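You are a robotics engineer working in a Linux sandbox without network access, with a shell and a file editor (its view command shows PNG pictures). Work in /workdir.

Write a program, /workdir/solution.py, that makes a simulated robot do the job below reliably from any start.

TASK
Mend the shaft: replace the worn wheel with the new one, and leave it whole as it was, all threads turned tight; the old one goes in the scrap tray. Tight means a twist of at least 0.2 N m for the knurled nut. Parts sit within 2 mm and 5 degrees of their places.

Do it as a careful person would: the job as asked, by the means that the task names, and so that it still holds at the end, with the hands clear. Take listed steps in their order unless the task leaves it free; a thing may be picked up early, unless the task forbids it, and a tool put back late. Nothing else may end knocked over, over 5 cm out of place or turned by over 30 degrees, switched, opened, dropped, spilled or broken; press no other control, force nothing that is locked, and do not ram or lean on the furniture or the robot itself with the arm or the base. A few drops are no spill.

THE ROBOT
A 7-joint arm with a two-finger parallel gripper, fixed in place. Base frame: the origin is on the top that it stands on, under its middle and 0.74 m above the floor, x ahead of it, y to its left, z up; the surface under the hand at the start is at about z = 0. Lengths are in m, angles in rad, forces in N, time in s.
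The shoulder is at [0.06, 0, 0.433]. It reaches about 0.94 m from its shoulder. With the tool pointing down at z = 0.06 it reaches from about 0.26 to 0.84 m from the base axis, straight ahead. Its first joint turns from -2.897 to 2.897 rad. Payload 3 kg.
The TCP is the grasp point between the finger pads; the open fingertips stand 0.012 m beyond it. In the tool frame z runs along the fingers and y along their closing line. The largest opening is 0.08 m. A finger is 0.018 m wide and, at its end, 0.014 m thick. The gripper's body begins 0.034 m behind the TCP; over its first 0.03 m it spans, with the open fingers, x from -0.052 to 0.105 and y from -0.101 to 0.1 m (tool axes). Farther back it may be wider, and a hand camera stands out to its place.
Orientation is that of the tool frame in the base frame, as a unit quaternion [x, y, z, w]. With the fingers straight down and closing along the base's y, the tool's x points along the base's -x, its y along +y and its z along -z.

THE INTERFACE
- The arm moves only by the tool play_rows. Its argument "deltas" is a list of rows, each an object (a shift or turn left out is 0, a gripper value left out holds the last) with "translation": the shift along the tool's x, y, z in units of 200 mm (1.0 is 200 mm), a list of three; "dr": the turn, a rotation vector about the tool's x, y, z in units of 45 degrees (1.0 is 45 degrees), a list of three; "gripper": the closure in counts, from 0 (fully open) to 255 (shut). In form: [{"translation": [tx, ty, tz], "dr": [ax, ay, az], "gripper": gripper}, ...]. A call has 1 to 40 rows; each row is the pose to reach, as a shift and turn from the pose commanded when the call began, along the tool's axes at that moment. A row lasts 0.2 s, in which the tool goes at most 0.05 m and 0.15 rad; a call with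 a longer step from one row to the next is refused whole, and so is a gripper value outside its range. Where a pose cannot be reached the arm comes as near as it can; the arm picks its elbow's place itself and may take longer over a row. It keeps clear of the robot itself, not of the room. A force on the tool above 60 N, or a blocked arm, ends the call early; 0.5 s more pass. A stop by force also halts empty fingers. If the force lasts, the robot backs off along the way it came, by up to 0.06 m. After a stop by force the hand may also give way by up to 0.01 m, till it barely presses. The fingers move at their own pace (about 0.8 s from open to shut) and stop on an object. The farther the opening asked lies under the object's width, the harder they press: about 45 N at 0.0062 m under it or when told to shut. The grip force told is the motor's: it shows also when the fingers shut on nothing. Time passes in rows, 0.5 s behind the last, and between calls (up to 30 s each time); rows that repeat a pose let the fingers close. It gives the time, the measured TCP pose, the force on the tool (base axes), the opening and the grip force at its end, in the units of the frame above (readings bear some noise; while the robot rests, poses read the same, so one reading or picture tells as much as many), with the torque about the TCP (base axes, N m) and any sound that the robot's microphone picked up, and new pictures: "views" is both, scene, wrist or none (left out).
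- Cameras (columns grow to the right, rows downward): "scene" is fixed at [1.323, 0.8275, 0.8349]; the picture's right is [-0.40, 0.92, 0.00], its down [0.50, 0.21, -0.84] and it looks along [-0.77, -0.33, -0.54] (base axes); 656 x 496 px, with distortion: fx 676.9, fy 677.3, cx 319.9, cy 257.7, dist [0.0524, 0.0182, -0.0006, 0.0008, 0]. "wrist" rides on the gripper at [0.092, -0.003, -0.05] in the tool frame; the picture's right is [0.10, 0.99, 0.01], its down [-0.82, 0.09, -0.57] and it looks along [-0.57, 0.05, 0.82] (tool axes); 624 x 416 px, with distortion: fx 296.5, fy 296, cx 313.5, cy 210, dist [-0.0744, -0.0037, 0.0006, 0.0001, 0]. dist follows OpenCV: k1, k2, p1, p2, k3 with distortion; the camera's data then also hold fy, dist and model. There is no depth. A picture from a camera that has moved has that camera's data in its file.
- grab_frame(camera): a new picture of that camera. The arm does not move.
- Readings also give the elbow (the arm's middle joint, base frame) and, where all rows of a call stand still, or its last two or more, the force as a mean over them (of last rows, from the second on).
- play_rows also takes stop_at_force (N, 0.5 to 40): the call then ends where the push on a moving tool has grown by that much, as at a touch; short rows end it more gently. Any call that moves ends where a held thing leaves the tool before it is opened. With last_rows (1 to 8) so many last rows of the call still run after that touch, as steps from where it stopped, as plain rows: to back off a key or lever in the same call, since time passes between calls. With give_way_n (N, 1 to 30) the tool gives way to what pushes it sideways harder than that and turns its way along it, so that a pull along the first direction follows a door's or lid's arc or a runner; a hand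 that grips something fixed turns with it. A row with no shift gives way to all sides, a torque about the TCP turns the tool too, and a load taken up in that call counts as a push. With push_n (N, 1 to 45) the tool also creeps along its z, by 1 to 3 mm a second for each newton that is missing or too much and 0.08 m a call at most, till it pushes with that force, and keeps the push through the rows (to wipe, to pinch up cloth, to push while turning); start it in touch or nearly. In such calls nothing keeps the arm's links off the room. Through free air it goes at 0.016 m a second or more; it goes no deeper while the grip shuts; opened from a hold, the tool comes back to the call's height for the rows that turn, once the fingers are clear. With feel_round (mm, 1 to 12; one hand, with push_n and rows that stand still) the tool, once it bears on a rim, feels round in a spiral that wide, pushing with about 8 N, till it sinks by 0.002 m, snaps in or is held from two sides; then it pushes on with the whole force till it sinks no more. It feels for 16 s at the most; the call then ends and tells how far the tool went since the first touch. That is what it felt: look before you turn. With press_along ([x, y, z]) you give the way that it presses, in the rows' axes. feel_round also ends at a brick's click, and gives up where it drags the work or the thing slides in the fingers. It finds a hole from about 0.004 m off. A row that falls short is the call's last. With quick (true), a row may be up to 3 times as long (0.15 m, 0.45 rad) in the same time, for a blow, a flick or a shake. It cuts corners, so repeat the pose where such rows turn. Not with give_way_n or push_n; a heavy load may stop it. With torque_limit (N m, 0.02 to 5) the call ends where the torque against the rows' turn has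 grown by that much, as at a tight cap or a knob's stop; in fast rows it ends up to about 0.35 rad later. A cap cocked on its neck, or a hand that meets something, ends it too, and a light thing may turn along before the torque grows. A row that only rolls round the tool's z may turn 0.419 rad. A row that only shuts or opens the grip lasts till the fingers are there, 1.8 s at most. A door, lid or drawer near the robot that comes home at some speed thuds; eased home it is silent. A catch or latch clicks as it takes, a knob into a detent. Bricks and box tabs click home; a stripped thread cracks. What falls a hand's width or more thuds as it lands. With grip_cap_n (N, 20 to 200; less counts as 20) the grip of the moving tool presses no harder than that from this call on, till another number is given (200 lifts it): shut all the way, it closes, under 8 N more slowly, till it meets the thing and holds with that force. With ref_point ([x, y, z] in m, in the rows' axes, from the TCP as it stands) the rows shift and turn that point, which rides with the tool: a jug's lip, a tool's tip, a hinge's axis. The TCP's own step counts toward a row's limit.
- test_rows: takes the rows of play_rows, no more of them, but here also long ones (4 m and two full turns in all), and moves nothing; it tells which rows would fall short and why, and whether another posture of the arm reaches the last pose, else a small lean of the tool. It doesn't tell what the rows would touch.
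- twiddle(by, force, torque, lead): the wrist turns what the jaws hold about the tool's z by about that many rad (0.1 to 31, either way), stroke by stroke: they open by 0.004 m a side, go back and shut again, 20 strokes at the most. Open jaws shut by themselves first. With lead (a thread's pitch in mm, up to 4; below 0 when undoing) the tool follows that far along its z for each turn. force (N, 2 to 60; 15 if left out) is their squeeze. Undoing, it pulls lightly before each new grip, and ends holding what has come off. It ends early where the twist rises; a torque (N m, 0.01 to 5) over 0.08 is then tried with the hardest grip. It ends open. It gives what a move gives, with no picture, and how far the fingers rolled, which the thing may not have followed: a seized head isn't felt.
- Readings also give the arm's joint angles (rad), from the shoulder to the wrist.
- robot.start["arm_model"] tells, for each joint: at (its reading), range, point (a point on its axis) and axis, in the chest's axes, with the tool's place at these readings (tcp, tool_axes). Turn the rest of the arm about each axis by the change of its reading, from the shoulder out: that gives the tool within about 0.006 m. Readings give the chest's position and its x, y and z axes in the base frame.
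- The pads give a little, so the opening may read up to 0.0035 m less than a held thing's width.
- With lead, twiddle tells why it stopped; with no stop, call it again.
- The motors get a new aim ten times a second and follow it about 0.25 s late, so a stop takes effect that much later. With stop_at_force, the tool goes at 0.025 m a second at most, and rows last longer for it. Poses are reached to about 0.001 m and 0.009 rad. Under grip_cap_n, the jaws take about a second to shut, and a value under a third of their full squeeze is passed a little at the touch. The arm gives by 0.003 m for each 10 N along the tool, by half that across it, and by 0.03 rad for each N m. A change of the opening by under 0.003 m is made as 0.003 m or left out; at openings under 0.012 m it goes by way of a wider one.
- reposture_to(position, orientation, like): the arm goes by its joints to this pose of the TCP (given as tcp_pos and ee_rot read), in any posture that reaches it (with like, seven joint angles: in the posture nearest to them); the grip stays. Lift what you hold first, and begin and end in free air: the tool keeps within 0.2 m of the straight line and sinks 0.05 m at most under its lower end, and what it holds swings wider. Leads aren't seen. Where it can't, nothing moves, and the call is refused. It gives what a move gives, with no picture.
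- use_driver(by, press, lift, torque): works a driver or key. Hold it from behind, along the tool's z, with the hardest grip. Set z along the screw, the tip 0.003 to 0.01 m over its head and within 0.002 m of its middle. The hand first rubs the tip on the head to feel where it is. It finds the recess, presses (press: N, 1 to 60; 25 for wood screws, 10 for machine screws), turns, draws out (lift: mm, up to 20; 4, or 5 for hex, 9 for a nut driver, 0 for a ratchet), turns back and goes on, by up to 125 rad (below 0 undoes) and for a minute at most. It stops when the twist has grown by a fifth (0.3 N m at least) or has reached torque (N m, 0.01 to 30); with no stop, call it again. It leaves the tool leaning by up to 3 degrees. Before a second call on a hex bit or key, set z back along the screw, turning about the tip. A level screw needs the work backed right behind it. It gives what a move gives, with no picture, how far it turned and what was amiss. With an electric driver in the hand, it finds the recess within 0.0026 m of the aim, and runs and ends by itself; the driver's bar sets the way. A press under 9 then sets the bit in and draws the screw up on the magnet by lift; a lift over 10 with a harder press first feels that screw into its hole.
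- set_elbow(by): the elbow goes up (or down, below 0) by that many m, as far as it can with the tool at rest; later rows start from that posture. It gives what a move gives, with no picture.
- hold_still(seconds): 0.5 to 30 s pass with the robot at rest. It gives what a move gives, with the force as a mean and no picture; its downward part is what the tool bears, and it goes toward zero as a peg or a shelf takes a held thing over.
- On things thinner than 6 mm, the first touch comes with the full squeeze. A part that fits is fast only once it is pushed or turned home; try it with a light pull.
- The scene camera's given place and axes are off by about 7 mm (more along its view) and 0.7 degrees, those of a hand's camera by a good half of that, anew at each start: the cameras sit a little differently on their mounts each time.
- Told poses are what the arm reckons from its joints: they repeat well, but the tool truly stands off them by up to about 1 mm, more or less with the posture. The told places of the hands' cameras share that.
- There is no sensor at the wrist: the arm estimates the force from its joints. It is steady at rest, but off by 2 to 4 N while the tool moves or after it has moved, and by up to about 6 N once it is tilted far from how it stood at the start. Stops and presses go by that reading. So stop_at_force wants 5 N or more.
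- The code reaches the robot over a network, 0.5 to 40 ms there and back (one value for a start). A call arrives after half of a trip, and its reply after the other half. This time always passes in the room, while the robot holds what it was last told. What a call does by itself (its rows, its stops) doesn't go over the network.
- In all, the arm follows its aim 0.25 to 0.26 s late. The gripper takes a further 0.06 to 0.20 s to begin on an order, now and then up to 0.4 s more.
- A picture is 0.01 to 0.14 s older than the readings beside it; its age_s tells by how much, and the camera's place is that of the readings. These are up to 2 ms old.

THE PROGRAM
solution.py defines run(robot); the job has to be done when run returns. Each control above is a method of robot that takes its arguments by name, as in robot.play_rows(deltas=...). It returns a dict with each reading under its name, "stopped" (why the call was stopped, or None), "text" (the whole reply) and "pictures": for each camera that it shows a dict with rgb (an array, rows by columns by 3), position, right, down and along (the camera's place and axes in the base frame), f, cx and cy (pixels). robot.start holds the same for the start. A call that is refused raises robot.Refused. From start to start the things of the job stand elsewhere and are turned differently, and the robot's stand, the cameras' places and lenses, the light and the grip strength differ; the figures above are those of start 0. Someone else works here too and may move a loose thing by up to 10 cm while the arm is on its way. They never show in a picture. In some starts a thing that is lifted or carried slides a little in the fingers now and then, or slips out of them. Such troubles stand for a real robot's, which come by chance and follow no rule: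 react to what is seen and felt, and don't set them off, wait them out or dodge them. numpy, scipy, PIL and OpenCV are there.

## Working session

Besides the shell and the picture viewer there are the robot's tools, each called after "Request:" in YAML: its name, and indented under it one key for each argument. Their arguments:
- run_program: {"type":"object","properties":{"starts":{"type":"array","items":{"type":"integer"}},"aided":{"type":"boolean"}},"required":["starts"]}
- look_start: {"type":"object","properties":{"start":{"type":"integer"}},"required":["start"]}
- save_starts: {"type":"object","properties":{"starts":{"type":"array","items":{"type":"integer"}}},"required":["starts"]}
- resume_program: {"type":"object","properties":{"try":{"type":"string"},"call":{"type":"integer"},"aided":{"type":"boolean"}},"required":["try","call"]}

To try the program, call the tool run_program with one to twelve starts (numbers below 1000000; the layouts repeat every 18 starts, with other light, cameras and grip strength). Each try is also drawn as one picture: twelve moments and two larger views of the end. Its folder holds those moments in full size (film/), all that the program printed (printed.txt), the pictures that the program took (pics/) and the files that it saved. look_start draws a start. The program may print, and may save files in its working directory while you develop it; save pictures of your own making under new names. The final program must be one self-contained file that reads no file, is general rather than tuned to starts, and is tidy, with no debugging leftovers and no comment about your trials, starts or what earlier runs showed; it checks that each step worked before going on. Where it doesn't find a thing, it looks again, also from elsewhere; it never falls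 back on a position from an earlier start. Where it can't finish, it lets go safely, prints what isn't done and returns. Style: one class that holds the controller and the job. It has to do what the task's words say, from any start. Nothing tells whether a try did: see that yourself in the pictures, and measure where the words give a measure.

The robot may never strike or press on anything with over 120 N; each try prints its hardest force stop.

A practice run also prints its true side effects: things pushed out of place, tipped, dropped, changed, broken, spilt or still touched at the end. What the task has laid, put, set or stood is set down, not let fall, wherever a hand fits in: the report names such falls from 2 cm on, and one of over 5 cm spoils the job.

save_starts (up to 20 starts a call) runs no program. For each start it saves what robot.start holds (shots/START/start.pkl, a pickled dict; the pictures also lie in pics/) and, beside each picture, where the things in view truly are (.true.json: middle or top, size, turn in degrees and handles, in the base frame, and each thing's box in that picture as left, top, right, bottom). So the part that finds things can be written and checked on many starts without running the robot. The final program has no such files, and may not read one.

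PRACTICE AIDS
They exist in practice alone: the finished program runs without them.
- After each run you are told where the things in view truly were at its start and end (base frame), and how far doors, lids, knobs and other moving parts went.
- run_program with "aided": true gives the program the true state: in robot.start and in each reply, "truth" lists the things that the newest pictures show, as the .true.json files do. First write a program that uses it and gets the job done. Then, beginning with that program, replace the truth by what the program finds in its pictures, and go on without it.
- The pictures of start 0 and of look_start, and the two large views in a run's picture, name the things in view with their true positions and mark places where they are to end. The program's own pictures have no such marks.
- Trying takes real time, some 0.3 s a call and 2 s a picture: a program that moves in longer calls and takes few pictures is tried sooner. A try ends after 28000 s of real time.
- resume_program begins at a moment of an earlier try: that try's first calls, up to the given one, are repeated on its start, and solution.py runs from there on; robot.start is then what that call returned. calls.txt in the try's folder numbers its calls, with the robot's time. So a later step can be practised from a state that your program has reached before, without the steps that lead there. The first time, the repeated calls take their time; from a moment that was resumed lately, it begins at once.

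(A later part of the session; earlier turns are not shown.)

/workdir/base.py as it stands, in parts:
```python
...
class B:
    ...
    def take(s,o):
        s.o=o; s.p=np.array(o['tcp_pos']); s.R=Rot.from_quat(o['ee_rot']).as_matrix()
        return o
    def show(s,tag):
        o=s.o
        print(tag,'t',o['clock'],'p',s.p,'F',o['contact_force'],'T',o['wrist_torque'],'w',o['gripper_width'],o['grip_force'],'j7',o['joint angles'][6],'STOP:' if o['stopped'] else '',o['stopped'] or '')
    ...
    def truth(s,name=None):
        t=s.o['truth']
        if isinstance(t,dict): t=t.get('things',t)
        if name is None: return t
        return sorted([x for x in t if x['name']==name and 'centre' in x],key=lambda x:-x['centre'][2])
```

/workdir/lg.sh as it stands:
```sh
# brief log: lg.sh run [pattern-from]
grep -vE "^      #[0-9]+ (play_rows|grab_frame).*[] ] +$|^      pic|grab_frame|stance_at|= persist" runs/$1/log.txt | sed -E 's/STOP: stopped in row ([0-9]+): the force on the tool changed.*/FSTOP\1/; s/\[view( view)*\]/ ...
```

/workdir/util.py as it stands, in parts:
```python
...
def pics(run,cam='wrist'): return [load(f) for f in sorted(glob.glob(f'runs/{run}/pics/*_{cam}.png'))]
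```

Request:
resume_program:
  try: "016_start10"
  call: 199
  aided: true

```text
start 10: the program ran to its end; ended at 505 s after 21 calls; force stops 0; side effects: gs bearing is still touched; picture: runs/017_start10/film.png
truly, at the start (base frame, m): belt pulley middle [0.486, 0.196, 0.034], turned 9.0 degrees; brass spacer middle [0.486, 0.196, 0.048], turned 9.0 degrees; new wheel middle [0.549, 0.303, 0.003], turned -47.0 degrees; brass spacer middle [0.486, 0.196, 0.078], turned 9.0 degrees; ball bearing middle [0.486, 0.196, 0.091], turned 9.0 degrees; end collar middle [0.486, 0.196, 0.102], turned 9.0 degrees; knurled nut middle [0.486, 0.196, 0.115], turned 9.0 degrees; worn wheel middle [0.486, 0.196, 0.063], turned 9.0 degrees; scrap tray top [0.696, 0.298, -0.002], turned 15.0 degrees; leaflet middle [0.399, 0.46, 0.134], turned 14.0 degrees; scrap tray middle [0.696, 0.298, 0.008], turned 15.0 degrees
truly, at the end (base frame, m): belt pulley middle [0.486, 0.196, 0.034], turned 9.0 degrees; brass spacer middle [0.486, 0.196, 0.048], turned 9.0 degrees; new wheel middle [0.486, 0.196, 0.063], turned -54.0 degrees; brass spacer middle [0.486, 0.196, 0.078], turned 9.0 degrees; ball bearing middle [0.486, 0.196, 0.091], turned 54.0 degrees; end collar middle [0.576, 0.046, 0.0], turned -11.0 degrees; knurled nut middle [0.266, 0.225, 0.001], turned 49.0 degrees; worn wheel middle [0.693, 0.298, 0.007], turned 85.0 degrees; scrap tray top [0.697, 0.299, -0.002], turned 15.0 degrees; scrap tray middle [0.697, 0.299, 0.008], turned 15.0 degrees; leaflet middle [0.399, 0.46, 0.134], turned 14.0 degrees
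start t 481.0 p [0.4826 0.1937 0.1565] F [-2.4, 0.5, -0.9] T [-0.07, -0.22, 0.49] w 0.0385 37.7 j7 0.141  
0.128 t 483.5 p [0.4818 0.1935 0.1279] F [-2.2, 0.4, -0.1] T [-0.08, -0.34, 0.35] w 0.0385 37.4 j7 0.147  
0.126 t 484.6 p [0.4817 0.1936 0.1257] F [-2.2, 0.8, -0.2] T [-0.17, -0.3, 0.37] w 0.0385 37.2 j7 0.147  
0.124 t 485.7 p [0.482  0.1937 0.1238] F [-2.2, 0.7, 0.4] T [-0.15, -0.38, 0.36] w 0.0385 38.5 j7 0.147  
0.122 t 486.8 p [0.483  0.1941 0.1231] F [-0.4, 0.9, 2.4] T [-0.07, -0.38, 0.4] w 0.0385 37.8 j7 0.147  
0.120 t 487.9 p [0.4833 0.1941 0.1224] F [-1.3, 0.1, 7.0] T [-0.05, -0.35, 0.42] w 0.0385 37.9 j7 0.148  
0.118 t 489.1 p [0.4835 0.1944 0.121 ] F [-1.6, -0.6, 8.3] T [0.01, -0.3, 0.48] w 0.0385 38.1 j7 0.148  
0.116 t 490.2 p [0.4834 0.1941 0.1202] F [-2.7, 0.9, 12.0] T [-0.01, -0.27, 0.43] w 0.0385 38.3 j7 0.148  
0.114 t 491.3 p [0.4837 0.1943 0.1194] F [-3.7, -0.2, 17.2] T [-0.01, -0.3, 0.44] w 0.0385 37.7 j7 0.147  
0.112 t 492.4 p [0.4837 0.1944 0.1179] F [-3.6, -0.1, 18.2] T [0.01, -0.4, 0.41] w 0.0385 37.7 j7 0.147  
0.110 t 493.5 p [0.4836 0.1944 0.1179] F [-3.2, -1.0, 22.2] T [-0.01, -0.39, 0.43] w 0.0385 37.7 j7 0.148  
0.108 t 494.6 p [0.4841 0.1946 0.1167] F [-3.9, -1.5, 26.6] T [-0.03, -0.39, 0.48] w 0.0385 37.9 j7 0.148  
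0.106 t 495.7 p [0.4838 0.1945 0.1147] F [-3.8, -2.0, 27.0] T [0.07, -0.29, 0.36] w 0.0385 37.7 j7 0.148  
0.104 t 496.8 p [0.4838 0.1944 0.1131] F [-4.1, -1.9, 26.8] T [0.07, -0.3, 0.37] w 0.0385 38.0 j7 0.15  
0.102 t 497.9 p [0.4839 0.1947 0.1107] F [-4.3, -1.7, 26.6] T [-0.03, -0.31, 0.41] w 0.0385 37.3 j7 0.15  
0.100 t 499.1 p [0.4838 0.1946 0.109 ] F [-4.4, -1.9, 26.6] T [-0.16, -0.28, 0.32] w 0.0385 37.8 j7 0.15  
0.098 t 500.2 p [0.4839 0.1946 0.1064] F [-4.0, -2.1, 26.8] T [-0.13, -0.17, 0.35] w 0.0385 37.7 j7 0.15  
0.096 t 501.3 p [0.4838 0.1945 0.1047] F [-4.3, -1.8, 26.8] T [-0.08, -0.25, 0.31] w 0.0385 37.5 j7 0.15  
0.094 t 502.4 p [0.4841 0.1946 0.1037] F [-4.9, -2.6, 29.5] T [0.0, -0.27, 0.33] w 0.0385 38.2 j7 0.15  
0.092 t 503.5 p [0.4841 0.1946 0.1033] F [-7.0, -3.6, 35.0] T [-0.02, -0.3, 0.31] w 0.0385 38.0 j7 0.15  
0.090 t 504.6 p [0.4838 0.1947 0.1011] F [-7.3, -3.7, 35.7] T [0.05, -0.31, 0.23] w 0.0387 37.6 j7 0.154  
[{'name': 'ball bearing', 'centre': [0.486, 0.196, 0.091], 'size': [0.04, 0.04, 0.011], 'yaw': 54.0, 'tilt': 0, 'foot_top_z': [0.085, 0.096]}]
```

```bash
cd /workdir; sh lg.sh 016_start2 330 | sed -n '/persist \[undo_nut/,/persist \[lay_aside collar/p' | grep -v fit_ring | sed -E 's/j \[[^]]*\]//' | head -60
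```

```text
>> persist [undo_nut]
 = ring_on_shaft [view nut ] -> 0.0006 0.1s 0.70 
 #27 twiddle 0 {'by': -9.42477796076938} t 79.4 [0.2396, -0.3872, 0.1232] F [2.9, -0.5, 0.5] w 0.0526 0.1  ['fingers rolled: -9.425']
 TRUTH knurled nut [0.24, -0.387] [0.115, 0.128] 0
 = ring_on_shaft [view nut ] -> 0.0044 0.1s 0.63 
 #32 twiddle 0 {'by': -9.42477796076938} t 127.4 [0.24, -0.3875, 0.1258] F [1.2, -2.9, 0.3] w 0.0515 0.1  ['fingers rolled: -9.425']
 TRUTH knurled nut [0.24, -0.387] [0.117, 0.131] 0
 = ring_on_shaft [view nut ] -> 0.0068 0.1s 0.60 
 #37 twiddle 0 {'by': -9.42477796076938} t 175.5 [0.2399, -0.3875, 0.1295] F [0.7, -2.3, -0.3] w 0.0513 0.0  ['fingers rolled: -9.425']
 TRUTH knurled nut [0.24, -0.387] [0.119, 0.133] 0
 = ring_on_shaft [view nut ] -> 0.0094 0.0s 0.73 
 #42 twiddle 0 {'by': -9.42477796076938} t 225.5 [0.2402, -0.3876, 0.1322] F [0.0, -0.3, 0.8] w 0.0513 0.1  ['fingers rolled: -9.425']
 TRUTH knurled nut [0.24, -0.387] [0.121, 0.135] 0
 = ring_on_shaft [view nut ] -> 0.0107 0.1s 0.64 
 #47 twiddle 0 {'by': -9.42477796076938} t 247.1 [0.2394, -0.3872, 0.1305] F [0.2, -4.2, -0.5] w 0.0513 0.0  STOP: it turns too hard, or the strokes slip, at about 1.38 N m ['fingers rolled: -0.105']
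 = ring_on_shaft [view nut ] -> 0.0104 0.1s 0.75 
 #52 twiddle 0 {'by': -9.42477796076938} t 284.9 [0.2394, -0.3868, 0.1301] F [1.9, -1.4, 0.5] w 0.051 0.2  STOP: it turns too hard, or the strokes slip, at about 1.37 N m ['fingers rolled: -1.536']
 = ring_on_shaft [view nut ] -> 0.0108 0.0s 0.81 
 #57 twiddle 0 {'by': -9.42477796076938} t 313.0 [0.239, -0.3871, 0.1311] F [1.2, -1.3, 0.4] w 0.0517 0.1  STOP: it turns too hard, or the strokes slip, at about 1.36 N m ['fingers rolled: -1.065']
 = ring_on_shaft [view nut ] -> 0.0104 0.1s 0.71 
 #62 twiddle 0 {'by': -9.42477796076938} t 340.2 [0.2404, -0.3879, 0.1298] F [1.0, -1.4, -0.1] w 0.0513 0.1  STOP: it turns too hard, or the strokes slip, at about 1.37 N m ['fingers rolled: -1.065']
 = ring_on_shaft [view nut ] -> 0.0103 0.1s 0.75 
 #67 twiddle 0 {'by': -9.42477796076938} t 367.4 [0.2395, -0.3873, 0.1306] F [2.0, -1.4, 0.2] w 0.0508 0.0  STOP: it turns too hard, or the strokes slip, at about 1.37 N m ['fingers rolled: -1.047']
 = ring_on_shaft [view nut ] -> 0.0105 0.1s 0.76 
 #72 twiddle 0 {'by': -9.42477796076938} t 394.8 [0.2395, -0.3872, 0.1302] F [0.9, -0.8, 0.1] w 0.0508 0.1  STOP: it turns too hard, or the strokes slip, at about 1.38 N m ['fingers rolled: -1.065']
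>> take_stock []
 = find_tray [V [ 0.2536 -0.4172 0.4329] 0.5500] -> [[ 0.041 -0.2658] 0.8622 [0.0552 0.081 ]] 2.4s 
 = spot_ring [V new wheel [ 0.1957 -0.3022 -0.0025] 0.0090 0.0030] -> [[ 0.1987 -0.3022 -0.0025] 0.7730] 0.1s 
 = ring_on_shaft [view nut ] -> 0.0103 0.0s 0.88 
 #88 twiddle 0 {'by': -9.42477796076938} t 443.2 [0.2191, -0.4035, 0.128] F [0.8, -1.9, 1.7] w 0.0 46.3  STOP: the grip shut on nothing ['fingers rolled: -1.047']
 = ring_on_shaft [view nut ] -> 0.0116 0.0s 0.74 
 #93 twiddle 0 {'by': -9.42477796076938} t 458.6 [0.2398, -0.3871, 0.1378] F [1.8, -2.6, -1.9] w 0.0332 31.4  STOP: it has come off its thread and is still held ['fingers rolled: -3.665']
>> park []
>> set_down [[ 0.4097 -0.3572 -0.0025] R]
 #100 p 11 f7 t 474.7 [0.4094, -0.3573, 0.012] F [0.3, -2.3, 1.2] w 0.033 66.6  FSTOP7
 TRUTH knurled nut [0.409, -0.357] [0.0, 0.014] 0
 = spot_ring [V nut [ 0.4097 -0.3572 -0.0025] 0.0150 0.0015] -> [[ 0.4097 -0.3572 -0.0025] 0.8471] 0.0s 
>> persist [lay_aside collar]
```

```bash
cd /workdir && grep -nE "#(4[2-8]|7[2-9]|8[6-9]|9[0-4]) |!!!" runs/016_start2/log.txt | cut -c1-260 | head -40; for r in 016_start10 016_start8 016_start7 013_start4 013_start1; do echo $r; grep -E "twiddle.*-9.4|ring_on_shaft .view nut" runs/$r/log.txt | sed -E 's/j \[[^]]*\]//; s/\[boss[^]]*\]//' | head -14 | tail -6| cut -c1-220; done
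```

```text
85:      #42 twiddle 0 {'by': -9.42477796076938} t 225.5 [0.2402, -0.3876, 0.1322] F [0.0, -0.3, 0.8] w 0.0513 0.1 j [-1.82  0.44  0.53  2.54 -0.79  0.31 -3.08]  ['fingers rolled: -9.425']
86:      #43 play_rows 2 {'grip_cap_n': 200} t 226.4 [0.2402, -0.3875, 0.1322] F [0.0, -0.4, 0.8] w 0.0552 0.0 j [-1.82  0.44  0.53  2.54 -0.79  0.31 -3.08]  
87:      #44 grab_frame 
92:      #45 play_rows 27  t 232.5 [0.2399, -0.3874, 0.132] F [0.4, -1.7, -0.5] w 0.0552 0.0 j [-1.09  0.35 -0.04  2.6   0.07  0.19 -0.55]  
93:      #46 play_rows 1 {'stop_at_force': 10} t 233.2 [0.2398, -0.3871, 0.1306] F [0.7, -1.8, 0.2] w 0.0552 0.0 j [-1.09  0.36 -0.03  2.6   0.07  0.18 -0.55]  
94:      #47 twiddle 0 {'by': -9.42477796076938} t 247.1 [0.2394, -0.3872, 0.1305] F [0.2, -4.2, -0.5] w 0.0513 0.0 j [-1.12  0.36 -0.01  2.6   0.03  0.18 -0.66] STOP: it turns too hard, or the strokes slip, at about 1.38 N m ['fingers rolled: -0.105']
95:      #48 play_rows 2 {'grip_cap_n': 200} t 248.1 [0.2394, -0.3872, 0.1304] F [0.1, -4.1, -0.5] w 0.0552 0.0 j [-1.12  0.36 -0.01  2.6   0.03  0.18 -0.66]  
134:      #72 twiddle 0 {'by': -9.42477796076938} t 394.8 [0.2395, -0.3872, 0.1302] F [0.9, -0.8, 0.1] w 0.0508 0.1 j [-1.03  0.36 -0.08  2.59  0.11  0.2  -0.66] STOP: it turns too hard, or the strokes slip, at about 1.38 N m ['fingers rolled: -1.065']
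135:      #73 play_rows 2  t 395.8 [0.2396, -0.387, 0.1679] F [1.0, -1.6, -0.6] w 0.0508 0.1 j [-1.    0.24 -0.12  2.62  0.08  0.3  -0.63]  
137:      #74 play_rows 2 {'grip_cap_n': 200} t 397.1 [0.2397, -0.3872, 0.1678] F [0.8, -1.5, -0.4] w 0.0799 0.0 j [-1.    0.24 -0.12  2.62  0.08  0.3  -0.63]  
138:      #75 play_rows 10  t 399.7 [0.0819, -0.3485, 0.4007] F [2.4, -0.6, -1.7] w 0.0799 0.1 j [-1.12 -0.32 -0.37  2.43 -0.08  1.44  0.1 ]  
139:      #76 grab_frame 
141:      #77 play_rows 5  t 401.3 [0.1809, -0.4229, 0.3993] F [0.5, -0.8, -0.7] w 0.0799 0.1 j [-0.99 -0.22 -0.29  2.36 -0.07  1.13  0.06]  
142:      #78 grab_frame 
144:      #79 play_rows 5  t 402.9 [0.3068, -0.3644, 0.3994] F [-1.2, -1.0, 0.8] w 0.0799 0.0 j [-0.82 -0.21 -0.15  2.36 -0.03  1.13  0.03]  
158:      #86 play_rows 5  t 412.4 [0.2389, -0.3862, 0.1704] F [0.8, -2.9, 0.6] w 0.0548 0.0 j [-1.03  0.23 -0.1   2.63  0.06  0.3  -0.54]  
159:      #87 play_rows 11 {'stop_at_force': 10} t 415.2 [0.2392, -0.3866, 0.1296] F [0.2, -1.7, 1.0] w 0.0548 0.1 j [-1.08  0.36 -0.04  2.6   0.06  0.19 -0.54]  
160:      #88 twiddle 0 {'by': -9.42477796076938} t 443.2 [0.2191, -0.4035, 0.128] F [0.8, -1.9, 1.7] w 0.0 46.3 j [-1.41  0.38  0.15  2.57 -0.32  0.2  -1.58] STOP: the grip shut on nothing ['fingers rolled: -1.047']
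161:      #89 play_rows 2 {'grip_cap_n': 200} t 445.1 [0.2191, -0.4035, 0.1279] F [0.9, -1.7, 1.7] w 0.0552 0.0 j [-1.41  0.38  0.15  2.57 -0.32  0.2  -1.58]  
162:      #90 grab_frame 
166:      #91 play_rows 11  t 447.9 [0.2392, -0.3869, 0.1283] F [1.2, 0.0, 0.7] w 0.0552 0.1 j [-1.08  0.36 -0.04  2.6   0.09  0.18 -0.57]  
167:      #92 play_rows 1 {'stop_at_force': 10} t 448.7 [0.2392, -0.3872, 0.1316] F [1.2, -1.3, -0.6] w 0.0552 0.0 j [-1.08  0.35 -0.04  2.6   0.09  0.18 -0.57]  
168:      #93 twiddle 0 {'by': -9.42477796076938} t 458.6 [0.2398, -0.3871, 0.1378] F [1.8, -2.6, -1.9] w 0.0332 31.4 j [-1.95  0.46  0.65  2.54 -0.88  0.36 -3.53] STOP: it has come off its thread and is still held ['fingers rolled: -3.665']
169:      #94 play_rows 2 {'grip_cap_n': 200} t 459.5 [0.2397, -0.3871, 0.1383] F [1.4, -2.8, -2.5] w 0.033 66.7 j [-1.95  0.46  0.65  2.54 -0.88  0.36 -3.53]  
016_start10
  = ring_on_shaft [view nut ] -> 0.0023 0.0s 0.69  
      #32 twiddle 0 {'by': -9.42477796076938} t 121.1 [0.4856, 0.1952, 0.1244] F [-1.7, 0.3, 0.0] w 0.0538 0.1   ['fingers rolled: -9.425']
  = ring_on_shaft [view nut ] -> 0.0048 0.0s 0.70  
      #37 twiddle 0 {'by': -9.42477796076938} t 166.9 [0.4856, 0.1951, 0.1263] F [-0.5, 1.1, 1.2] w 0.0538 0.1   ['fingers rolled: -9.425']
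  = ring_on_shaft [view nut ] -> 0.0072 0.0s 0.79  
      #42 twiddle 0 {'by': -9.42477796076938} t 210.9 [0.4861, 0.1954, 0.1334] F [-0.6, 0.8, -1.2] w 0.0347 37.7  STOP: it has come off its thread and is still held ['fingers rolled: -9.425']
016_start8
  = ring_on_shaft [view nut ] -> 0.0115 0.1s 0.71  
      #42 twiddle 0 {'by': -9.42477796076938} t 188.9 [0.4907, 0.054, 0.1464] F [-2.4, -1.5, -4.2] w 0.0378 32.3  STOP: it has come off its thread and is still held ['fingers rolled: -3.665']
  = ring_on_shaft [view nut ] -> 0.0126 0.0s 0.81  
  = ring_on_shaft [view nut ] -> 0.0083 0.0s 0.78  
  = ring_on_shaft [view nut ] -> 0.0042 0.0s 0.82  
  = ring_on_shaft [view nut ] -> 0.0001 0.0s 0.68  
016_start7
  = ring_on_shaft [view nut ] -> 0.0058 0.1s 0.64  
      #37 twiddle 0 {'by': -9.42477796076938} t 172.3 [0.5992, 0.4937, 0.1289] F [1.8, 0.7, -0.7] w 0.0534 0.1   ['fingers rolled: -9.425']
  = ring_on_shaft [view nut ] -> 0.0085 0.0s 0.69  
      #42 twiddle 0 {'by': -9.42477796076938} t 219.0 [0.5988, 0.4935, 0.1308] F [0.4, 1.2, 0.4] w 0.0534 0.0   ['fingers rolled: -9.425']
  = ring_on_shaft [view nut ] -> 0.0104 0.0s 0.70  
      #47 twiddle 0 {'by': -9.42477796076938} t 235.7 [0.5991, 0.4929, 0.1364] F [-0.2, 1.0, 0.2] w 0.0346 35.2  STOP: it has come off its thread and is still held ['fingers rolled: -3.142']
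013_start4
  = ring_on_shaft [view nut ] -> 0.0105 0.0s 0.72  
  = ring_on_shaft [view nut ] -> 0.0063 0.0s 0.63  
  = ring_on_shaft [view nut ] -> 0.0028 0.0s 0.58  
  = ring_on_shaft [view nut ] -> 0.0010 0.0s 0.62  
  = ring_on_shaft [view nut ] -> 0.0005 0.0s 0.62  
  = ring_on_shaft [view nut ] -> 0.0007 0.0s 0.60  
013_start1
  = ring_on_shaft [view nut ] -> 0.0055 0.0s 0.74  
      #45 twiddle 0 {'by': -9.42477796076938} t 179.7 [0.4819, 0.2282, 0.1345] F [0.2, -1.6, 0.3] w 0.0566 0.0   ['fingers rolled: -9.425']
  = ring_on_shaft [view nut ] -> 0.0082 0.1s 0.73  
      #49 twiddle 0 {'by': -9.42477796076938} t 230.0 [0.4818, 0.228, 0.1375] F [-0.3, -1.1, 0.7] w 0.0562 0.0   ['fingers rolled: -9.425']
  = ring_on_shaft [view nut ] -> 0.0097 0.1s 0.74  
      #53 twiddle 0 {'by': -9.42477796076938} t 249.4 [0.4818, 0.2277, 0.1413] F [-0.8, -1.4, -1.8] w 0.036 36.0  STOP: it has come off its thread and is still held ['fingers rolled: -4.014']
```

```bash
cd /workdir && cat base.py > solution.py && cat >> solution.py <<'E'
def run(robot):
    b=B(robot); b.show('start')
    b.take(robot.play_rows(deltas=[{}],views='wrist'))
    print(b.truth('knurled nut'))
    b.take(robot.play_rows(deltas=[dict(gripper=255)]*2,grip_cap_n=35)); b.show('grip')
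    for k in range(3):
        b.take(robot.play_rows(deltas=[dict(dr=[0,0,-.05*j]) for j in (1,2,3,3)])); b.show('turn')
    b.take(robot.play_rows(deltas=[{}],views='wrist'))
    print(b.truth('knurled nut'))
    for k in range(4):
        b.take(robot.play_rows(deltas=[dict(translation=[0,0,-.0015/.2])]*3)); b.show('up')
    b.take(robot.play_rows(deltas=[{}],views='wrist'))
    print(b.truth('knurled nut'))
    for k in range(3):
        b.take(robot.play_rows(deltas=[dict(dr=[0,0,-.05*j]) for j in (1,2,3,3)])); b.show('turn')
    b.take(robot.play_rows(deltas=[{}],views='wrist'))
    print(b.truth('knurled nut'))
E
```

```text
(no output)
```

Request:
resume_program:
  try: "016_start2"
  call: 46
  aided: true

```text
start 2: the program ran to its end; ended at 251 s after 15 calls; force stops 0; side effects: gs nut is still touched; picture: runs/018_start2/film.png
truly, at the start (base frame, m): belt pulley middle [0.24, -0.387, 0.039], turned 127.0 degrees; brass spacer middle [0.24, -0.387, 0.053], turned 127.0 degrees; new wheel middle [0.198, -0.302, 0.008], turned 160.0 degrees; brass spacer middle [0.24, -0.387, 0.082], turned 127.0 degrees; ball bearing middle [0.24, -0.387, 0.094], turned 127.0 degrees; end collar middle [0.24, -0.387, 0.106], turned 127.0 degrees; knurled nut middle [0.24, -0.387, 0.119], turned -142.0 degrees; worn wheel middle [0.24, -0.387, 0.067], turned 127.0 degrees; scrap tray top [0.04, -0.266, 0.004], turned 139.0 degrees; leaflet middle [0.068, -0.597, 0.133], turned 129.0 degrees; scrap tray middle [0.04, -0.266, 0.014], turned 139.0 degrees
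truly, at the end (base frame, m): belt pulley middle [0.24, -0.387, 0.039], turned 127.0 degrees; brass spacer middle [0.24, -0.387, 0.053], turned 127.0 degrees; new wheel middle [0.198, -0.302, 0.008], turned 160.0 degrees; brass spacer middle [0.24, -0.387, 0.082], turned 127.0 degrees; ball bearing middle [0.24, -0.387, 0.094], turned 127.0 degrees; end collar middle [0.24, -0.387, 0.106], turned 127.0 degrees; knurled nut middle [0.24, -0.387, 0.134], turned -121.0 degrees; worn wheel middle [0.24, -0.387, 0.067], turned 127.0 degrees; scrap tray top [0.04, -0.266, 0.004], turned 139.0 degrees; scrap tray middle [0.04, -0.266, 0.014], turned 139.0 degrees; leaflet middle [0.068, -0.597, 0.133], turned 129.0 degrees
start t 233.2 p [ 0.2399 -0.3873  0.1308] F [0.7, -1.8, 0.2] T [0.1, 0.18, 0.13] w 0.0552 0.1 j7 -0.552  
[{'name': 'knurled nut', 'centre': [0.24, -0.387, 0.128], 'size': [0.035, 0.034, 0.014], 'yaw': -144.0, 'tilt': 0, 'foot_top_z': [0.121, 0.135]}]
grip t 235.9 p [ 0.2398 -0.3875  0.1309] F [0.2, -5.3, 0.2] T [0.15, 0.19, 0.1] w 0.0332 33.9 j7 -0.552  
turn t 237.3 p [ 0.2394 -0.3873  0.1309] F [0.7, -1.1, 1.1] T [0.07, 0.0, -0.72] w 0.0337 36.1 j7 -0.63  
turn t 239.1 p [ 0.2394 -0.3874  0.1309] F [2.1, -2.0, 1.5] T [0.21, 0.29, -0.57] w 0.0345 34.6 j7 -0.723  
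turn t 240.5 p [ 0.2394 -0.3874  0.1309] F [3.1, -0.6, 0.8] T [0.01, 0.39, -0.31] w 0.0348 37.3 j7 -0.817  
[{'name': 'knurled nut', 'centre': [0.24, -0.387, 0.128], 'size': [0.035, 0.034, 0.014], 'yaw': -142.0, 'tilt': 0, 'foot_top_z': [0.121, 0.135]}]
up t 242.4 p [ 0.2394 -0.3874  0.1309] F [3.4, -1.2, -2.3] T [-0.02, 0.39, -0.28] w 0.0348 37.1 j7 -0.819  
up t 243.5 p [ 0.2394 -0.3874  0.1337] F [1.5, -1.1, -0.2] T [0.03, 0.18, -0.09] w 0.0348 36.8 j7 -0.826  
up t 244.7 p [ 0.2393 -0.3872  0.1351] F [0.9, -2.0, 0.3] T [0.1, 0.09, -0.08] w 0.0348 37.5 j7 -0.827  
up t 245.8 p [ 0.2394 -0.3871  0.1368] F [0.2, -3.0, -1.5] T [0.08, 0.04, -0.09] w 0.0348 37.1 j7 -0.827  
[{'name': 'knurled nut', 'centre': [0.239, -0.387, 0.134], 'size': [0.035, 0.034, 0.014], 'yaw': -141.0, 'tilt': 0, 'foot_top_z': [0.127, 0.141]}]
turn t 247.9 p [ 0.2393 -0.3871  0.1368] F [2.0, -2.2, -0.3] T [0.2, 0.26, -0.11] w 0.0348 37.3 j7 -0.918  
turn t 249.2 p [ 0.2395 -0.3869  0.137 ] F [0.3, -2.8, -1.1] T [0.24, 0.09, -0.03] w 0.0348 37.3 j7 -1.009  
turn t 250.6 p [ 0.2397 -0.387   0.137 ] F [1.9, -1.8, -1.4] T [0.15, 0.32, -0.05] w 0.0348 37.3 j7 -1.1  
[{'name': 'knurled nut', 'centre': [0.24, -0.387, 0.134], 'size': [0.035, 0.034, 0.014], 'yaw': -121.0, 'tilt': 0, 'foot_top_z': [0.127, 0.141]}]
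```

```bash
cd /workdir; for r in 013_start1 016_start7 016_start10 016_start2; do echo == $r; grep -nE -B3 "left the tool|slipped out" runs/$r/log.txt | grep -v stance_at | sed -E 's/j \[[^]]*\]//' | cut -c1-230 | grep -v "XX" | head -24; done; cat runs/016_start7/printed.txt
```

```text
== 013_start1
106->> set_down [[ 0.5717  0.0782 -0.002 ] arr(3, 3)]
107-      #57 play_rows 38  t 261.2 [0.5716, 0.0787, 0.1752] F [-0.8, -0.8, -1.8] w 0.036 35.8   
108:      #58 play_rows 5  t 262.4 [0.5715, 0.0777, 0.0821] F [0.6, -1.3, 1.1] w 0.0259 0.2  STOP: stopped in row 4: the held thing left the tool; the commanded pose is now the measured one ['heard: thud']
109-      #59 hold_still 0  t 263.9 [0.5712, 0.0778, 0.0819] F [0.5, -2.1, 0.6] w 0.0 27.9   
--
745-      #336 play_rows 2 {'grip_cap_n': 45} t 651.9 [0.3122, 0.1988, 0.0147] F [2.8, -0.9, 4.5] w 0.0514 36.2   
746-      #337 play_rows 1  t 652.6 [0.3123, 0.1989, 0.0166] F [3.4, -1.0, 2.4] w 0.0514 36.5   
747-      #338 play_rows 6 {'stop_at_force': 25} t 654.3 [0.3119, 0.1984, 0.0445] F [2.0, -0.3, 2.1] w 0.0514 35.6   
748:      #339 play_rows 19  t 657.0 [0.3959, 0.2012, 0.251] F [1.8, -1.6, 1.0] w 0.0 27.9  STOP: stopped in row 11: the held thing left the tool; the commanded pose is now the measured one ['heard: thud']
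== 016_start7
673-      #244 play_rows 6 {'stop_at_force': 25} t 608.7 [0.5697, 0.2816, 0.0475] F [0.7, 5.2, -2.2] w 0.0272 58.3   
674->> lower_over_shaft [collar 0.0996 0.0050]
676:      #245 play_rows 34  t 609.9 [0.5705, 0.282, 0.1064] F [0.2, 3.3, -0.5] w 0.0 44.0  STOP: stopped in row 4: the held thing left the tool; the commanded pose is now the measured one 
== 016_start10
85-      #42 twiddle 0 {'by': -9.42477796076938} t 210.9 [0.4861, 0.1954, 0.1334] F [-0.6, 0.8, -1.2] w 0.0347 37.7  STOP: it has come off its thread and is still held ['fingers rolled: -9.425']
86-      #43 play_rows 2 {'grip_cap_n': 200} t 211.9 [0.4861, 0.1954, 0.1334] F [-0.7, 0.7, -1.2] w 0.0347 38.0   
87-      #44 play_rows 1  t 212.6 [0.4861, 0.1954, 0.1352] F [-0.8, 0.3, -1.4] w 0.0347 37.8   
88:      #45 play_rows 7 {'stop_at_force': 25} t 214.6 [0.4855, 0.1956, 0.1661] F [-1.2, 0.8, -0.2] w 0.0 29.7  STOP: stopped in row 7: the held thing left the tool; the commanded pose is now the measured one ['heard: thud']
--
754-      #374 play_rows 6 {'stop_at_force': 25} t 694.5 [0.4954, 0.0862, 0.0424] F [-0.9, 1.0, -0.7] w 0.0385 37.9   
755->> lower_over_shaft [bearing 0.0862 0.0050]
757:      #375 play_rows 28  t 698.4 [0.4949, 0.139, 0.1656] F [-2.0, -2.8, -0.9] w 0.0 28.1  STOP: stopped in row 17: the held thing left the tool; the commanded pose is now the measured one ['heard: thud']
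== 016_start2
Trouble: it found no way there; nothing moved.
Trouble: it found no way there; nothing moved.
Trouble: the worn wheel is not seen in the tray.
Trouble: the collar slipped out of the fingers.
Trouble: the collar is not where it was.
Trouble: there is no room for the hand at the collar.
Trouble: there is no room for the hand at the collar.
Trouble: the collar is not where it was.
Trouble: there is no room for the hand at the collar.
Not done: fit the collar; turn the nut tight; check the tray.
```

```bash
cd /workdir && awk 'NR>108 && /TRUTH knurled/{print; exit}' runs/013_start1/log.txt; awk 'NR>748 && /TRUTH worn/{print; exit}' runs/013_start1/log.txt;  awk 'NR>676 && /TRUTH end/{print}' runs/016_start7/log.txt; awk 'NR>88 && /TRUTH knurled/{print; exit}' runs/016_start10/log.txt; awk 'NR>757 && /TRUTH ball/{print; exit}' runs/016_start10/log.txt; sed -n '676,720p' runs/016_start7/log.txt | cut -c1-200 | grep -v play_rows; ls runs/016_start7/pics | wc -l
```

```text
        TRUTH knurled nut [0.576, 0.072] [-0.003, 0.012] 0
        TRUTH worn wheel [0.452, 0.193] [-0.001, 0.068] 90
        TRUTH end collar [0.586, 0.273] [-0.009, 0.032] 90
        TRUTH knurled nut [0.266, 0.225] [-0.006, 0.008] 180
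        TRUTH ball bearing [0.495, 0.129] [-0.006, 0.005] 0
  XX lower_over_shaft the collar slipped out of the fingers
>> take_stock []
      #249 grab_frame 
      pic 55
        TRUTH end collar [0.586, 0.273] [-0.009, 0.032] 90
      #251 grab_frame 
      pic 56
      #253 grab_frame 
      pic 57
      #255 grab_frame 
      pic 58
  = find_tray [[view view view view] [0.5321 0.4323 0.4331] 0.5500] -> [[0.6621 0.5983] 0.8716 [0.0561 0.0945]] 2.5s   
  = spot_ring [[view view view view] nut [ 0.468   0.3626 -0.0012] 0.0090 0.0030] -> [[ 0.468   0.3626 -0.0012] 0.8393] 0.1s   
  = spot_ring [[view view view view] worn wheel [0.6237 0.5999 0.0028] 0.0090 0.0030] -> [[0.6237 0.5999 0.0028] 0.6495] 0.0s   
  = spot_ring [[view view view view] collar [ 0.5705  0.282  -0.0012] 0.0090 0.0030] -> [[ 0.5795  0.273  -0.0012] 0.0882] 0.0s   
  = spot_ring [[view view view view] collar [0.5321 0.4323 0.4331] 0.5100 0.0030] -> [[ 0.7541  0.5943 -0.0012] 0.4655] 0.9s   
      #257 grab_frame 
      pic 59
      #259 grab_frame 
      pic 60
      #261 grab_frame 
      pic 61
      #263 grab_frame 
      pic 62
  = spot_ring [[view view view view] collar [ 0.5705  0.282  -0.0012] 0.0090 0.0030] -> [[ 0.5795  0.276  -0.0012] 0.3187] 0.2s   
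  = spot_ring [[view view view view] collar [0.2055 0.6233 0.4331] 0.5100 0.0030] -> [[ 0.5895  0.2723 -0.0012] 0.5460] 0.8s   
>> pick_up [collar 0.7854]
  = stance_at [collar [ 0.5895  0.2723 -0.0012] 0.7854] -> [2.7072 arr(3, 3)] 0.1s  swing -75 
      #267 grab_frame 
      pic 63
  = spot_ring [[view] collar [ 0.5895  0.2723 -0.0012] 0.0150 0.0015] -> [[ 0.591   0.2708 -0.0012] 0.1085] 0.0s   
172
```

```bash
cd /workdir && cat mont.py; ls runs/016_start7/pics | sed -n '110,130p'; python3 -c "
from util import *
P=pics('016_start7'); print(len(P))
ims=[P[i]['rgb'][:,:,::-1] for i in (55,56,57,63)]
cv2.imwrite('v/a.png',np.vstack([np.hstack(ims[:2]),np.hstack(ims[2:])]))"
```

```text
import cv2,numpy as np,sys
def mont(files,cols,out,scale=1.0,labels=None):
    ims=[cv2.imread(f) if isinstance(f,str) else f for f in files]
    ims=[cv2.resize(i,None,fx=scale,fy=scale,interpolation=cv2.INTER_AREA if scale<1 else cv2.INTER_CUBIC) for i in ims]
    h=max(i.shape[0] for i in ims);w=max(i.shape[1] for i in ims)
    rows=(len(ims)+cols-1)//cols
    M=np.zeros((rows*h,cols*w,3),np.uint8)
    for k,i in enumerate(ims):
        i=i.copy()
        if labels: cv2.putText(i,str(labels[k]),(3,14),0,0.5,(0,255,255),1)
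        M[k//cols*h:k//cols*h+i.shape[0],k%cols*w:k%cols*w+i.shape[1]]=i
    cv2.imwrite(out,M)
266_wrist.png
270_wrist.json
270_wrist.png
281_wrist.json
281_wrist.png
283_wrist.json
283_wrist.png
285_wrist.json
285_wrist.png
287_wrist.json
287_wrist.png
289_wrist.json
289_wrist.png
291_wrist.json
291_wrist.png
293_wrist.json
293_wrist.png
295_wrist.json
295_wrist.png
300_wrist.json
300_wrist.png
85
```

View /workdir/v/a.png

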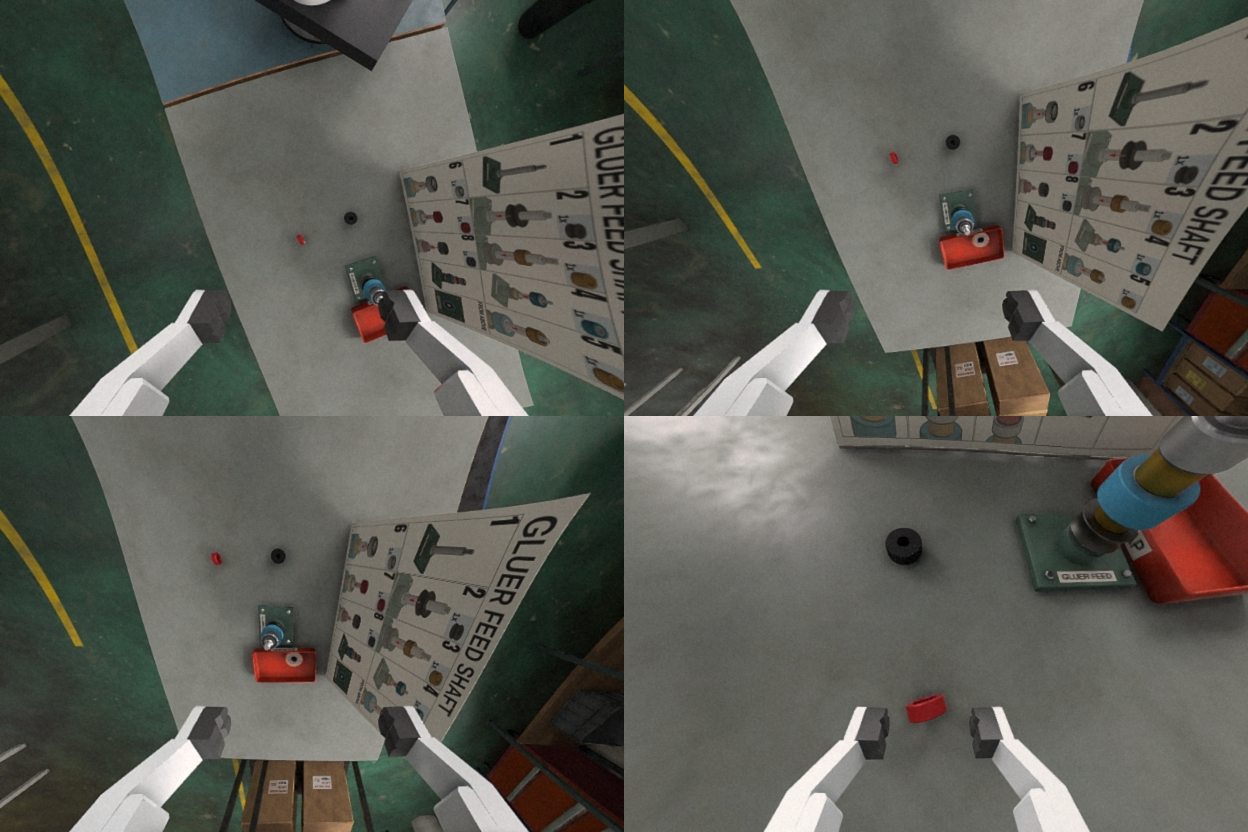

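```bash
cd /workdir && sh lg.sh 016_start7 230 | sed -n '/persist \[scrap/,/persist \[fit new/p' | grep -v fit_ring | sed -E 's/j \[[^]]*\]//' | head -40; grep -n "tighten\|torque grew\|torque_limit" runs/016_start8/log.txt | cut -c1-300 | head; sed -n '/persist \[do_up_nut/,$p' runs/016_start8/log.txt | grep -E "twiddle|play_rows 40" | cut -c1-330
```

```text
>> persist [scrap_worn_wheel]
 = tray_stance [[0. 0.2094 0.384 0.5411]] -> [[0.6273 0.6 0.0028] 0.3840 R] 5.1s 
>> pick_off_shaft [worn wheel [0.5989 0.4935 0.0585]]
>> grasp [worn wheel [0.5989 0.4935 0.0585] R]
>> park [0.3840]
>> set_down [[ 0.4689 0.2635 -0.0012] R]
 #141 p 11 f7 t 422.2 [0.4695, 0.2611, 0.0153] F [1.5, 3.1, -1.4] w 0.0486 57.9  FSTOP8
 TRUTH brass spacer-low [0.599, 0.493] [0.044, 0.057] 0
 TRUTH worn wheel [0.469, 0.263] [-0.003, 0.014] 0
 = spot_ring [V worn wheel [ 0.4689 0.2635 -0.0012] 0.0150 0.0015] -> [[ 0.4689 0.2635 -0.0012] 0.8720] 0.0s 
>> pick_up [worn wheel 0.3840]
 = spot_ring [V worn wheel [ 0.4693 0.2631 -0.0013] 0.0150 0.0015] -> [[ 0.4678 0.2631 -0.0012] 0.7720] 0.0s 
>> grasp [worn wheel [ 0.4684 0.2626 -0.0013] R]
 TRUTH worn wheel [0.553, 0.441] [0.194, 0.226] 13
 TRUTH worn wheel [0.496, 0.497] [0.194, 0.226] 13
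 = tray_stance [[0.3840]] -> [[0.6273 0.6 0.0028] 0.3840 R] 1.4s 
>> set_down [[0.6273 0.6 0.0028] R]
 #160 p 11 f7 t 458.1 [0.6266, 0.5997, 0.0184] F [1.1, 2.2, -0.4] w 0.0496 57.8  FSTOP9
 TRUTH worn wheel [0.626, 0.6] [0.001, 0.018] 0
 TRUTH scrap tray [0.664, 0.602] [-0.003, 0.023] 0
 = spot_ring [V worn wheel [0.6273 0.6 0.0028] 0.0150 0.0015] -> [[0.6273 0.6 0.0028] 0.8422] 0.0s 
>> take_stock []
 = find_tray [V [0.5321 0.4323 0.4331] 0.5500] -> [[0.661 0.5994] 0.8761 [0.0558 0.0942]] 2.2s 
 = spot_ring [V new wheel [ 0.6749 0.3895 -0.0012] 0.0090 0.0030] -> [[ 0.6749 0.3895 -0.0012] 0.7363] 0.1s 
 = spot_ring [V nut [ 0.468 0.3626 -0.0012] 0.0090 0.0030] -> [[ 0.468 0.3626 -0.0012] 0.8440] 0.0s 
 = spot_ring [V collar [ 0.5689 0.2867 -0.0012] 0.0090 0.0030] -> [[ 0.5689 0.2867 -0.0012] 0.7475] 0.0s 
 = spot_ring [V bearing [ 0.5478 0.1636 -0.0013] 0.0090 0.0030] -> [[ 0.5478 0.1666 -0.0012] 0.5879] 0.0s 
 = spot_ring [V spacer [ 0.3687 0.3837 -0.0012] 0.0090 0.0030] -> [[ 0.3687 0.3837 -0.0012] 0.5433] 0.0s 
 = spot_ring [V worn wheel [0.6267 0.5999 0.0026] 0.0090 0.0030] -> [[0.6237 0.5999 0.0028] 0.6526] 0.0s 
>> persist [fit new wheel]
459:      #231 play_rows 40  t 709.8 [0.4872, 0.0524, 0.1286] F [-1.3, 0.4, 1.1] w 0.0356 55.7 j [ 0.09  0.37  0.02  2.59 -0.07  0.18 -0.23] STOP: stopped in row 25: the torque grew by the amount asked; the commanded pose is now the measured one 
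      #218 twiddle 0 {'by': 15.707963267948966} t 564.2 [0.4906, 0.0537, 0.136] F [-1.4, -0.4, -0.6] w 0.0559 0.0 j [ 0.01  0.35  0.09  2.58 -0.14  0.22 -0.38]  ['fingers rolled: 15.708']
      #222 twiddle 0 {'by': 15.707963267948966} t 634.0 [0.4906, 0.0533, 0.1324] F [-0.6, -0.9, -0.8] w 0.0567 0.1 j [ 0.06  0.36  0.05  2.58 -0.08  0.21 -0.43]  ['fingers rolled: 15.708']
      #226 twiddle 0 {'by': 15.707963267948966} t 699.8 [0.491, 0.0541, 0.1286] F [-1.9, -0.6, -2.9] w 0.0567 0.1 j [-0.    0.38  0.09  2.57 -0.17  0.19 -0.5 ] STOP: the twist at the wrist rose to the torque asked for ['fingers rolled: 13.073']
      #231 play_rows 40  t 709.8 [0.4872, 0.0524, 0.1286] F [-1.3, 0.4, 1.1] w 0.0356 55.7 j [ 0.09  0.37  0.02  2.59 -0.07  0.18 -0.23] STOP: stopped in row 25: the torque grew by the amount asked; the commanded pose is now the measured one 
```

```bash
cd /workdir && sh build.sh && cat t_survey.py; cat build.sh ed.py; nproc; python3 - <<'E'
from util import *
for s in range(18):
    T=truth(s)
    if 'end collar' in T and 'new wheel' in T:
        t=T['new wheel']['foot_top_z'][0]
        print(s,t,'scale %.3f'%((T['end collar']['foot_top_z'][1]-t)/.1151),[ (k[:6],T[k]['size'][0],T[k]['size'][2]) for k in ('new wheel','worn wheel','ball bearing','end collar','knurled nut') if k in T], round(T['knurled nut']['foot_top_z'][0]-T['end collar']['foot_top_z'][1],4))
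E
```

```text
from util import *
from solution import ShaftMender
import time,sys
def views_of(m,run):
    P=pics(run); st=m.robot.start; w=st['pictures']['wrist']; A=np.array([w['right'],w['down'],w['along']])
    R0=R.from_quat(st['ee_rot']).as_matrix(); At=A@R0; off=R0.T@(w['position']-np.array(st['tcp_pos']))
    V=[]
    for c in P:
        m.rot=np.array([c['right'],c['down'],c['along']]).T@At; m.pos=c['position']-m.rot@off
        V.append(m.as_view(c,'wrist'))
    return V
if __name__=='__main__':
  ims=[];ims2=[];store={}
  for s in [0,1,2,3,4,5,6,7,8,9,10,12]:
    m=ShaftMender(Fake(s)); W=world(s); T=layout(s); V=views_of(m,f'011_start{s}'); t=time.time()
    p,sc=m.spot_shaft(V[1:5],W.axis+.02,.12,.003); m.axis=p[:2]; e0=(m.axis-W.axis)*1e3
    L=m.find_leaflet(V[1:5])
    gap,q=m.fit_shaft(V[5:9]); store[s]=(m,V,gap)
    yaw=m.fit_plate(V[1:9]); tr=m.find_tray(V[1:5],m.axis,.5); free=m.find_bare_table(V[1:5])
    print('%2d %.2f'%(s,sc),e0.round(),'fine',((m.axis-W.axis)*1e3).round(1),'z %.1f top %.1f sc %.3f gap %.1f/%.0f q %.2f'%((m.table-W.table)*1e3,(m.seat(m.stack[:-1])[2]-T['end collar']['foot_top_z'][1])*1e3,m.scale,gap*1e3,1e3*(T['knurled nut']['foot_top_z'][0]-T['end collar']['foot_top_z'][1]),q),(m.mount*1e3).round(),'yaw %.0f'%((np.degrees(yaw-W.plate_yaw)+90)%180-90),'tray',None if tr is None else (((tr[0]-W.tray[0])*1e3).round().tolist(),((np.sort(tr[2])-np.sort(W.tray[2]))*1e3).round().tolist()),'%.1fs'%(time.time()-t))
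    im=np.zeros((330,330,3),np.uint8)
    def dots(P,c):
        for u in ((P[:,:2]-m.axis)*[1,-1]/.003+165).astype(int): cv2.circle(im,tuple(u),1,c,-1)
    dots(W.obstacles(),(0,0,255)); dots(free,(0,255,0))
    if L is not None: dots(L,(255,255,255))
    ims.append(im)
  mont(ims,4,'v/a.png'); pickle.dump(store,open('v/store.pkl','wb'))
cat src/[0-9]*.py $1 > solution.py
def sub(f,a,b,n=1):
    p='/workdir/src/'+f; s=open(p).read()
    assert s.count(a)>=1,('missing',a)
    assert n==0 or s.count(a)==n,('count',s.count(a),a)
    open(p,'w').write(s.replace(a,b))
def cut(f,a,b,new):
    p='/workdir/src/'+f; s=open(p).read()
    i=s.index(a); j=len(s) if b is None else s.index(b,i+1)
    open(p,'w').write(s[:i]+new+s[j:])
2
0 0.0 scale 0.999 [('new wh', 0.054, 0.017), ('worn w', 0.052, 0.017), ('ball b', 0.041, 0.012), ('end co', 0.03, 0.012), ('knurle', 0.037, 0.014)] 0.003
1 -0.003 scale 1.025 [('new wh', 0.055, 0.018), ('worn w', 0.053, 0.018), ('ball b', 0.041, 0.012), ('end co', 0.031, 0.012), ('knurle', 0.037, 0.015)] 0.002
2 0.0 scale 0.964 [('new wh', 0.052, 0.017), ('worn w', 0.05, 0.017), ('ball b', 0.039, 0.011), ('end co', 0.029, 0.011), ('knurle', 0.035, 0.014)] 0.001
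3 -0.001 scale 1.017 [('new wh', 0.054, 0.017), ('worn w', 0.052, 0.017), ('ball b', 0.041, 0.012), ('end co', 0.03, 0.012), ('knurle', 0.037, 0.015)] 0.003
4 -0.008 scale 0.990 [('new wh', 0.053, 0.017), ('worn w', 0.051, 0.017), ('ball b', 0.04, 0.011), ('end co', 0.029, 0.011), ('knurle', 0.036, 0.014)] 0.002
5 -0.004 scale 0.999 [('new wh', 0.054, 0.017), ('worn w', 0.052, 0.017), ('ball b', 0.04, 0.012), ('end co', 0.03, 0.012), ('knurle', 0.037, 0.014)] 0.001
6 -0.001 scale 0.973 [('new wh', 0.052, 0.017), ('worn w', 0.051, 0.017), ('ball b', 0.039, 0.011), ('end co', 0.029, 0.011), ('knurle', 0.036, 0.014)] 0.002
7 -0.003 scale 0.982 [('new wh', 0.053, 0.017), ('worn w', 0.051, 0.017), ('ball b', 0.039, 0.011), ('end co', 0.029, 0.011), ('knurle', 0.036, 0.014)] 0.002
8 -0.001 scale 1.034 [('new wh', 0.056, 0.018), ('worn w', 0.054, 0.018), ('ball b', 0.042, 0.012), ('end co', 0.031, 0.012), ('knurle', 0.038, 0.015)] 0.005
9 -0.007 scale 1.017 [('new wh', 0.055, 0.018), ('worn w', 0.053, 0.018), ('ball b', 0.041, 0.012), ('end co', 0.03, 0.012), ('knurle', 0.037, 0.015)] 0.001
10 -0.006 scale 0.990 [('new wh', 0.053, 0.017), ('worn w', 0.051, 0.017), ('ball b', 0.04, 0.011), ('end co', 0.029, 0.011), ('knurle', 0.036, 0.014)] 0.0
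11 -0.004 scale 1.008 [('new wh', 0.054, 0.017), ('worn w', 0.052, 0.017), ('ball b', 0.04, 0.012), ('end co', 0.03, 0.012), ('knurle', 0.037, 0.014)] 0.0
12 -0.005 scale 1.034 [('new wh', 0.056, 0.018), ('worn w', 0.054, 0.018), ('ball b', 0.042, 0.012), ('end co', 0.031, 0.012), ('knurle', 0.038, 0.015)] 0.004
13 -0.004 scale 0.982 [('new wh', 0.053, 0.017), ('worn w', 0.051, 0.017), ('ball b', 0.04, 0.011), ('end co', 0.029, 0.011), ('knurle', 0.036, 0.014)] 0.003
14 -0.004 scale 1.008 [('new wh', 0.054, 0.017), ('worn w', 0.052, 0.017), ('ball b', 0.041, 0.012), ('end co', 0.03, 0.012), ('knurle', 0.037, 0.015)] 0.003
15 -0.005 scale 0.973 [('new wh', 0.052, 0.017), ('worn w', 0.051, 0.017), ('ball b', 0.039, 0.011), ('end co', 0.029, 0.011), ('knurle', 0.036, 0.014)] 0.001
16 -0.01 scale 0.999 [('new wh', 0.054, 0.017), ('worn w', 0.052, 0.017), ('ball b', 0.04, 0.012), ('end co', 0.03, 0.012), ('knurle', 0.036, 0.014)] 0.002
17 -0.006 scale 1.008 [('new wh', 0.054, 0.017), ('worn w', 0.052, 0.017), ('ball b', 0.041, 0.012), ('end co', 0.03, 0.012), ('knurle', 0.037, 0.015)] 0.002
```

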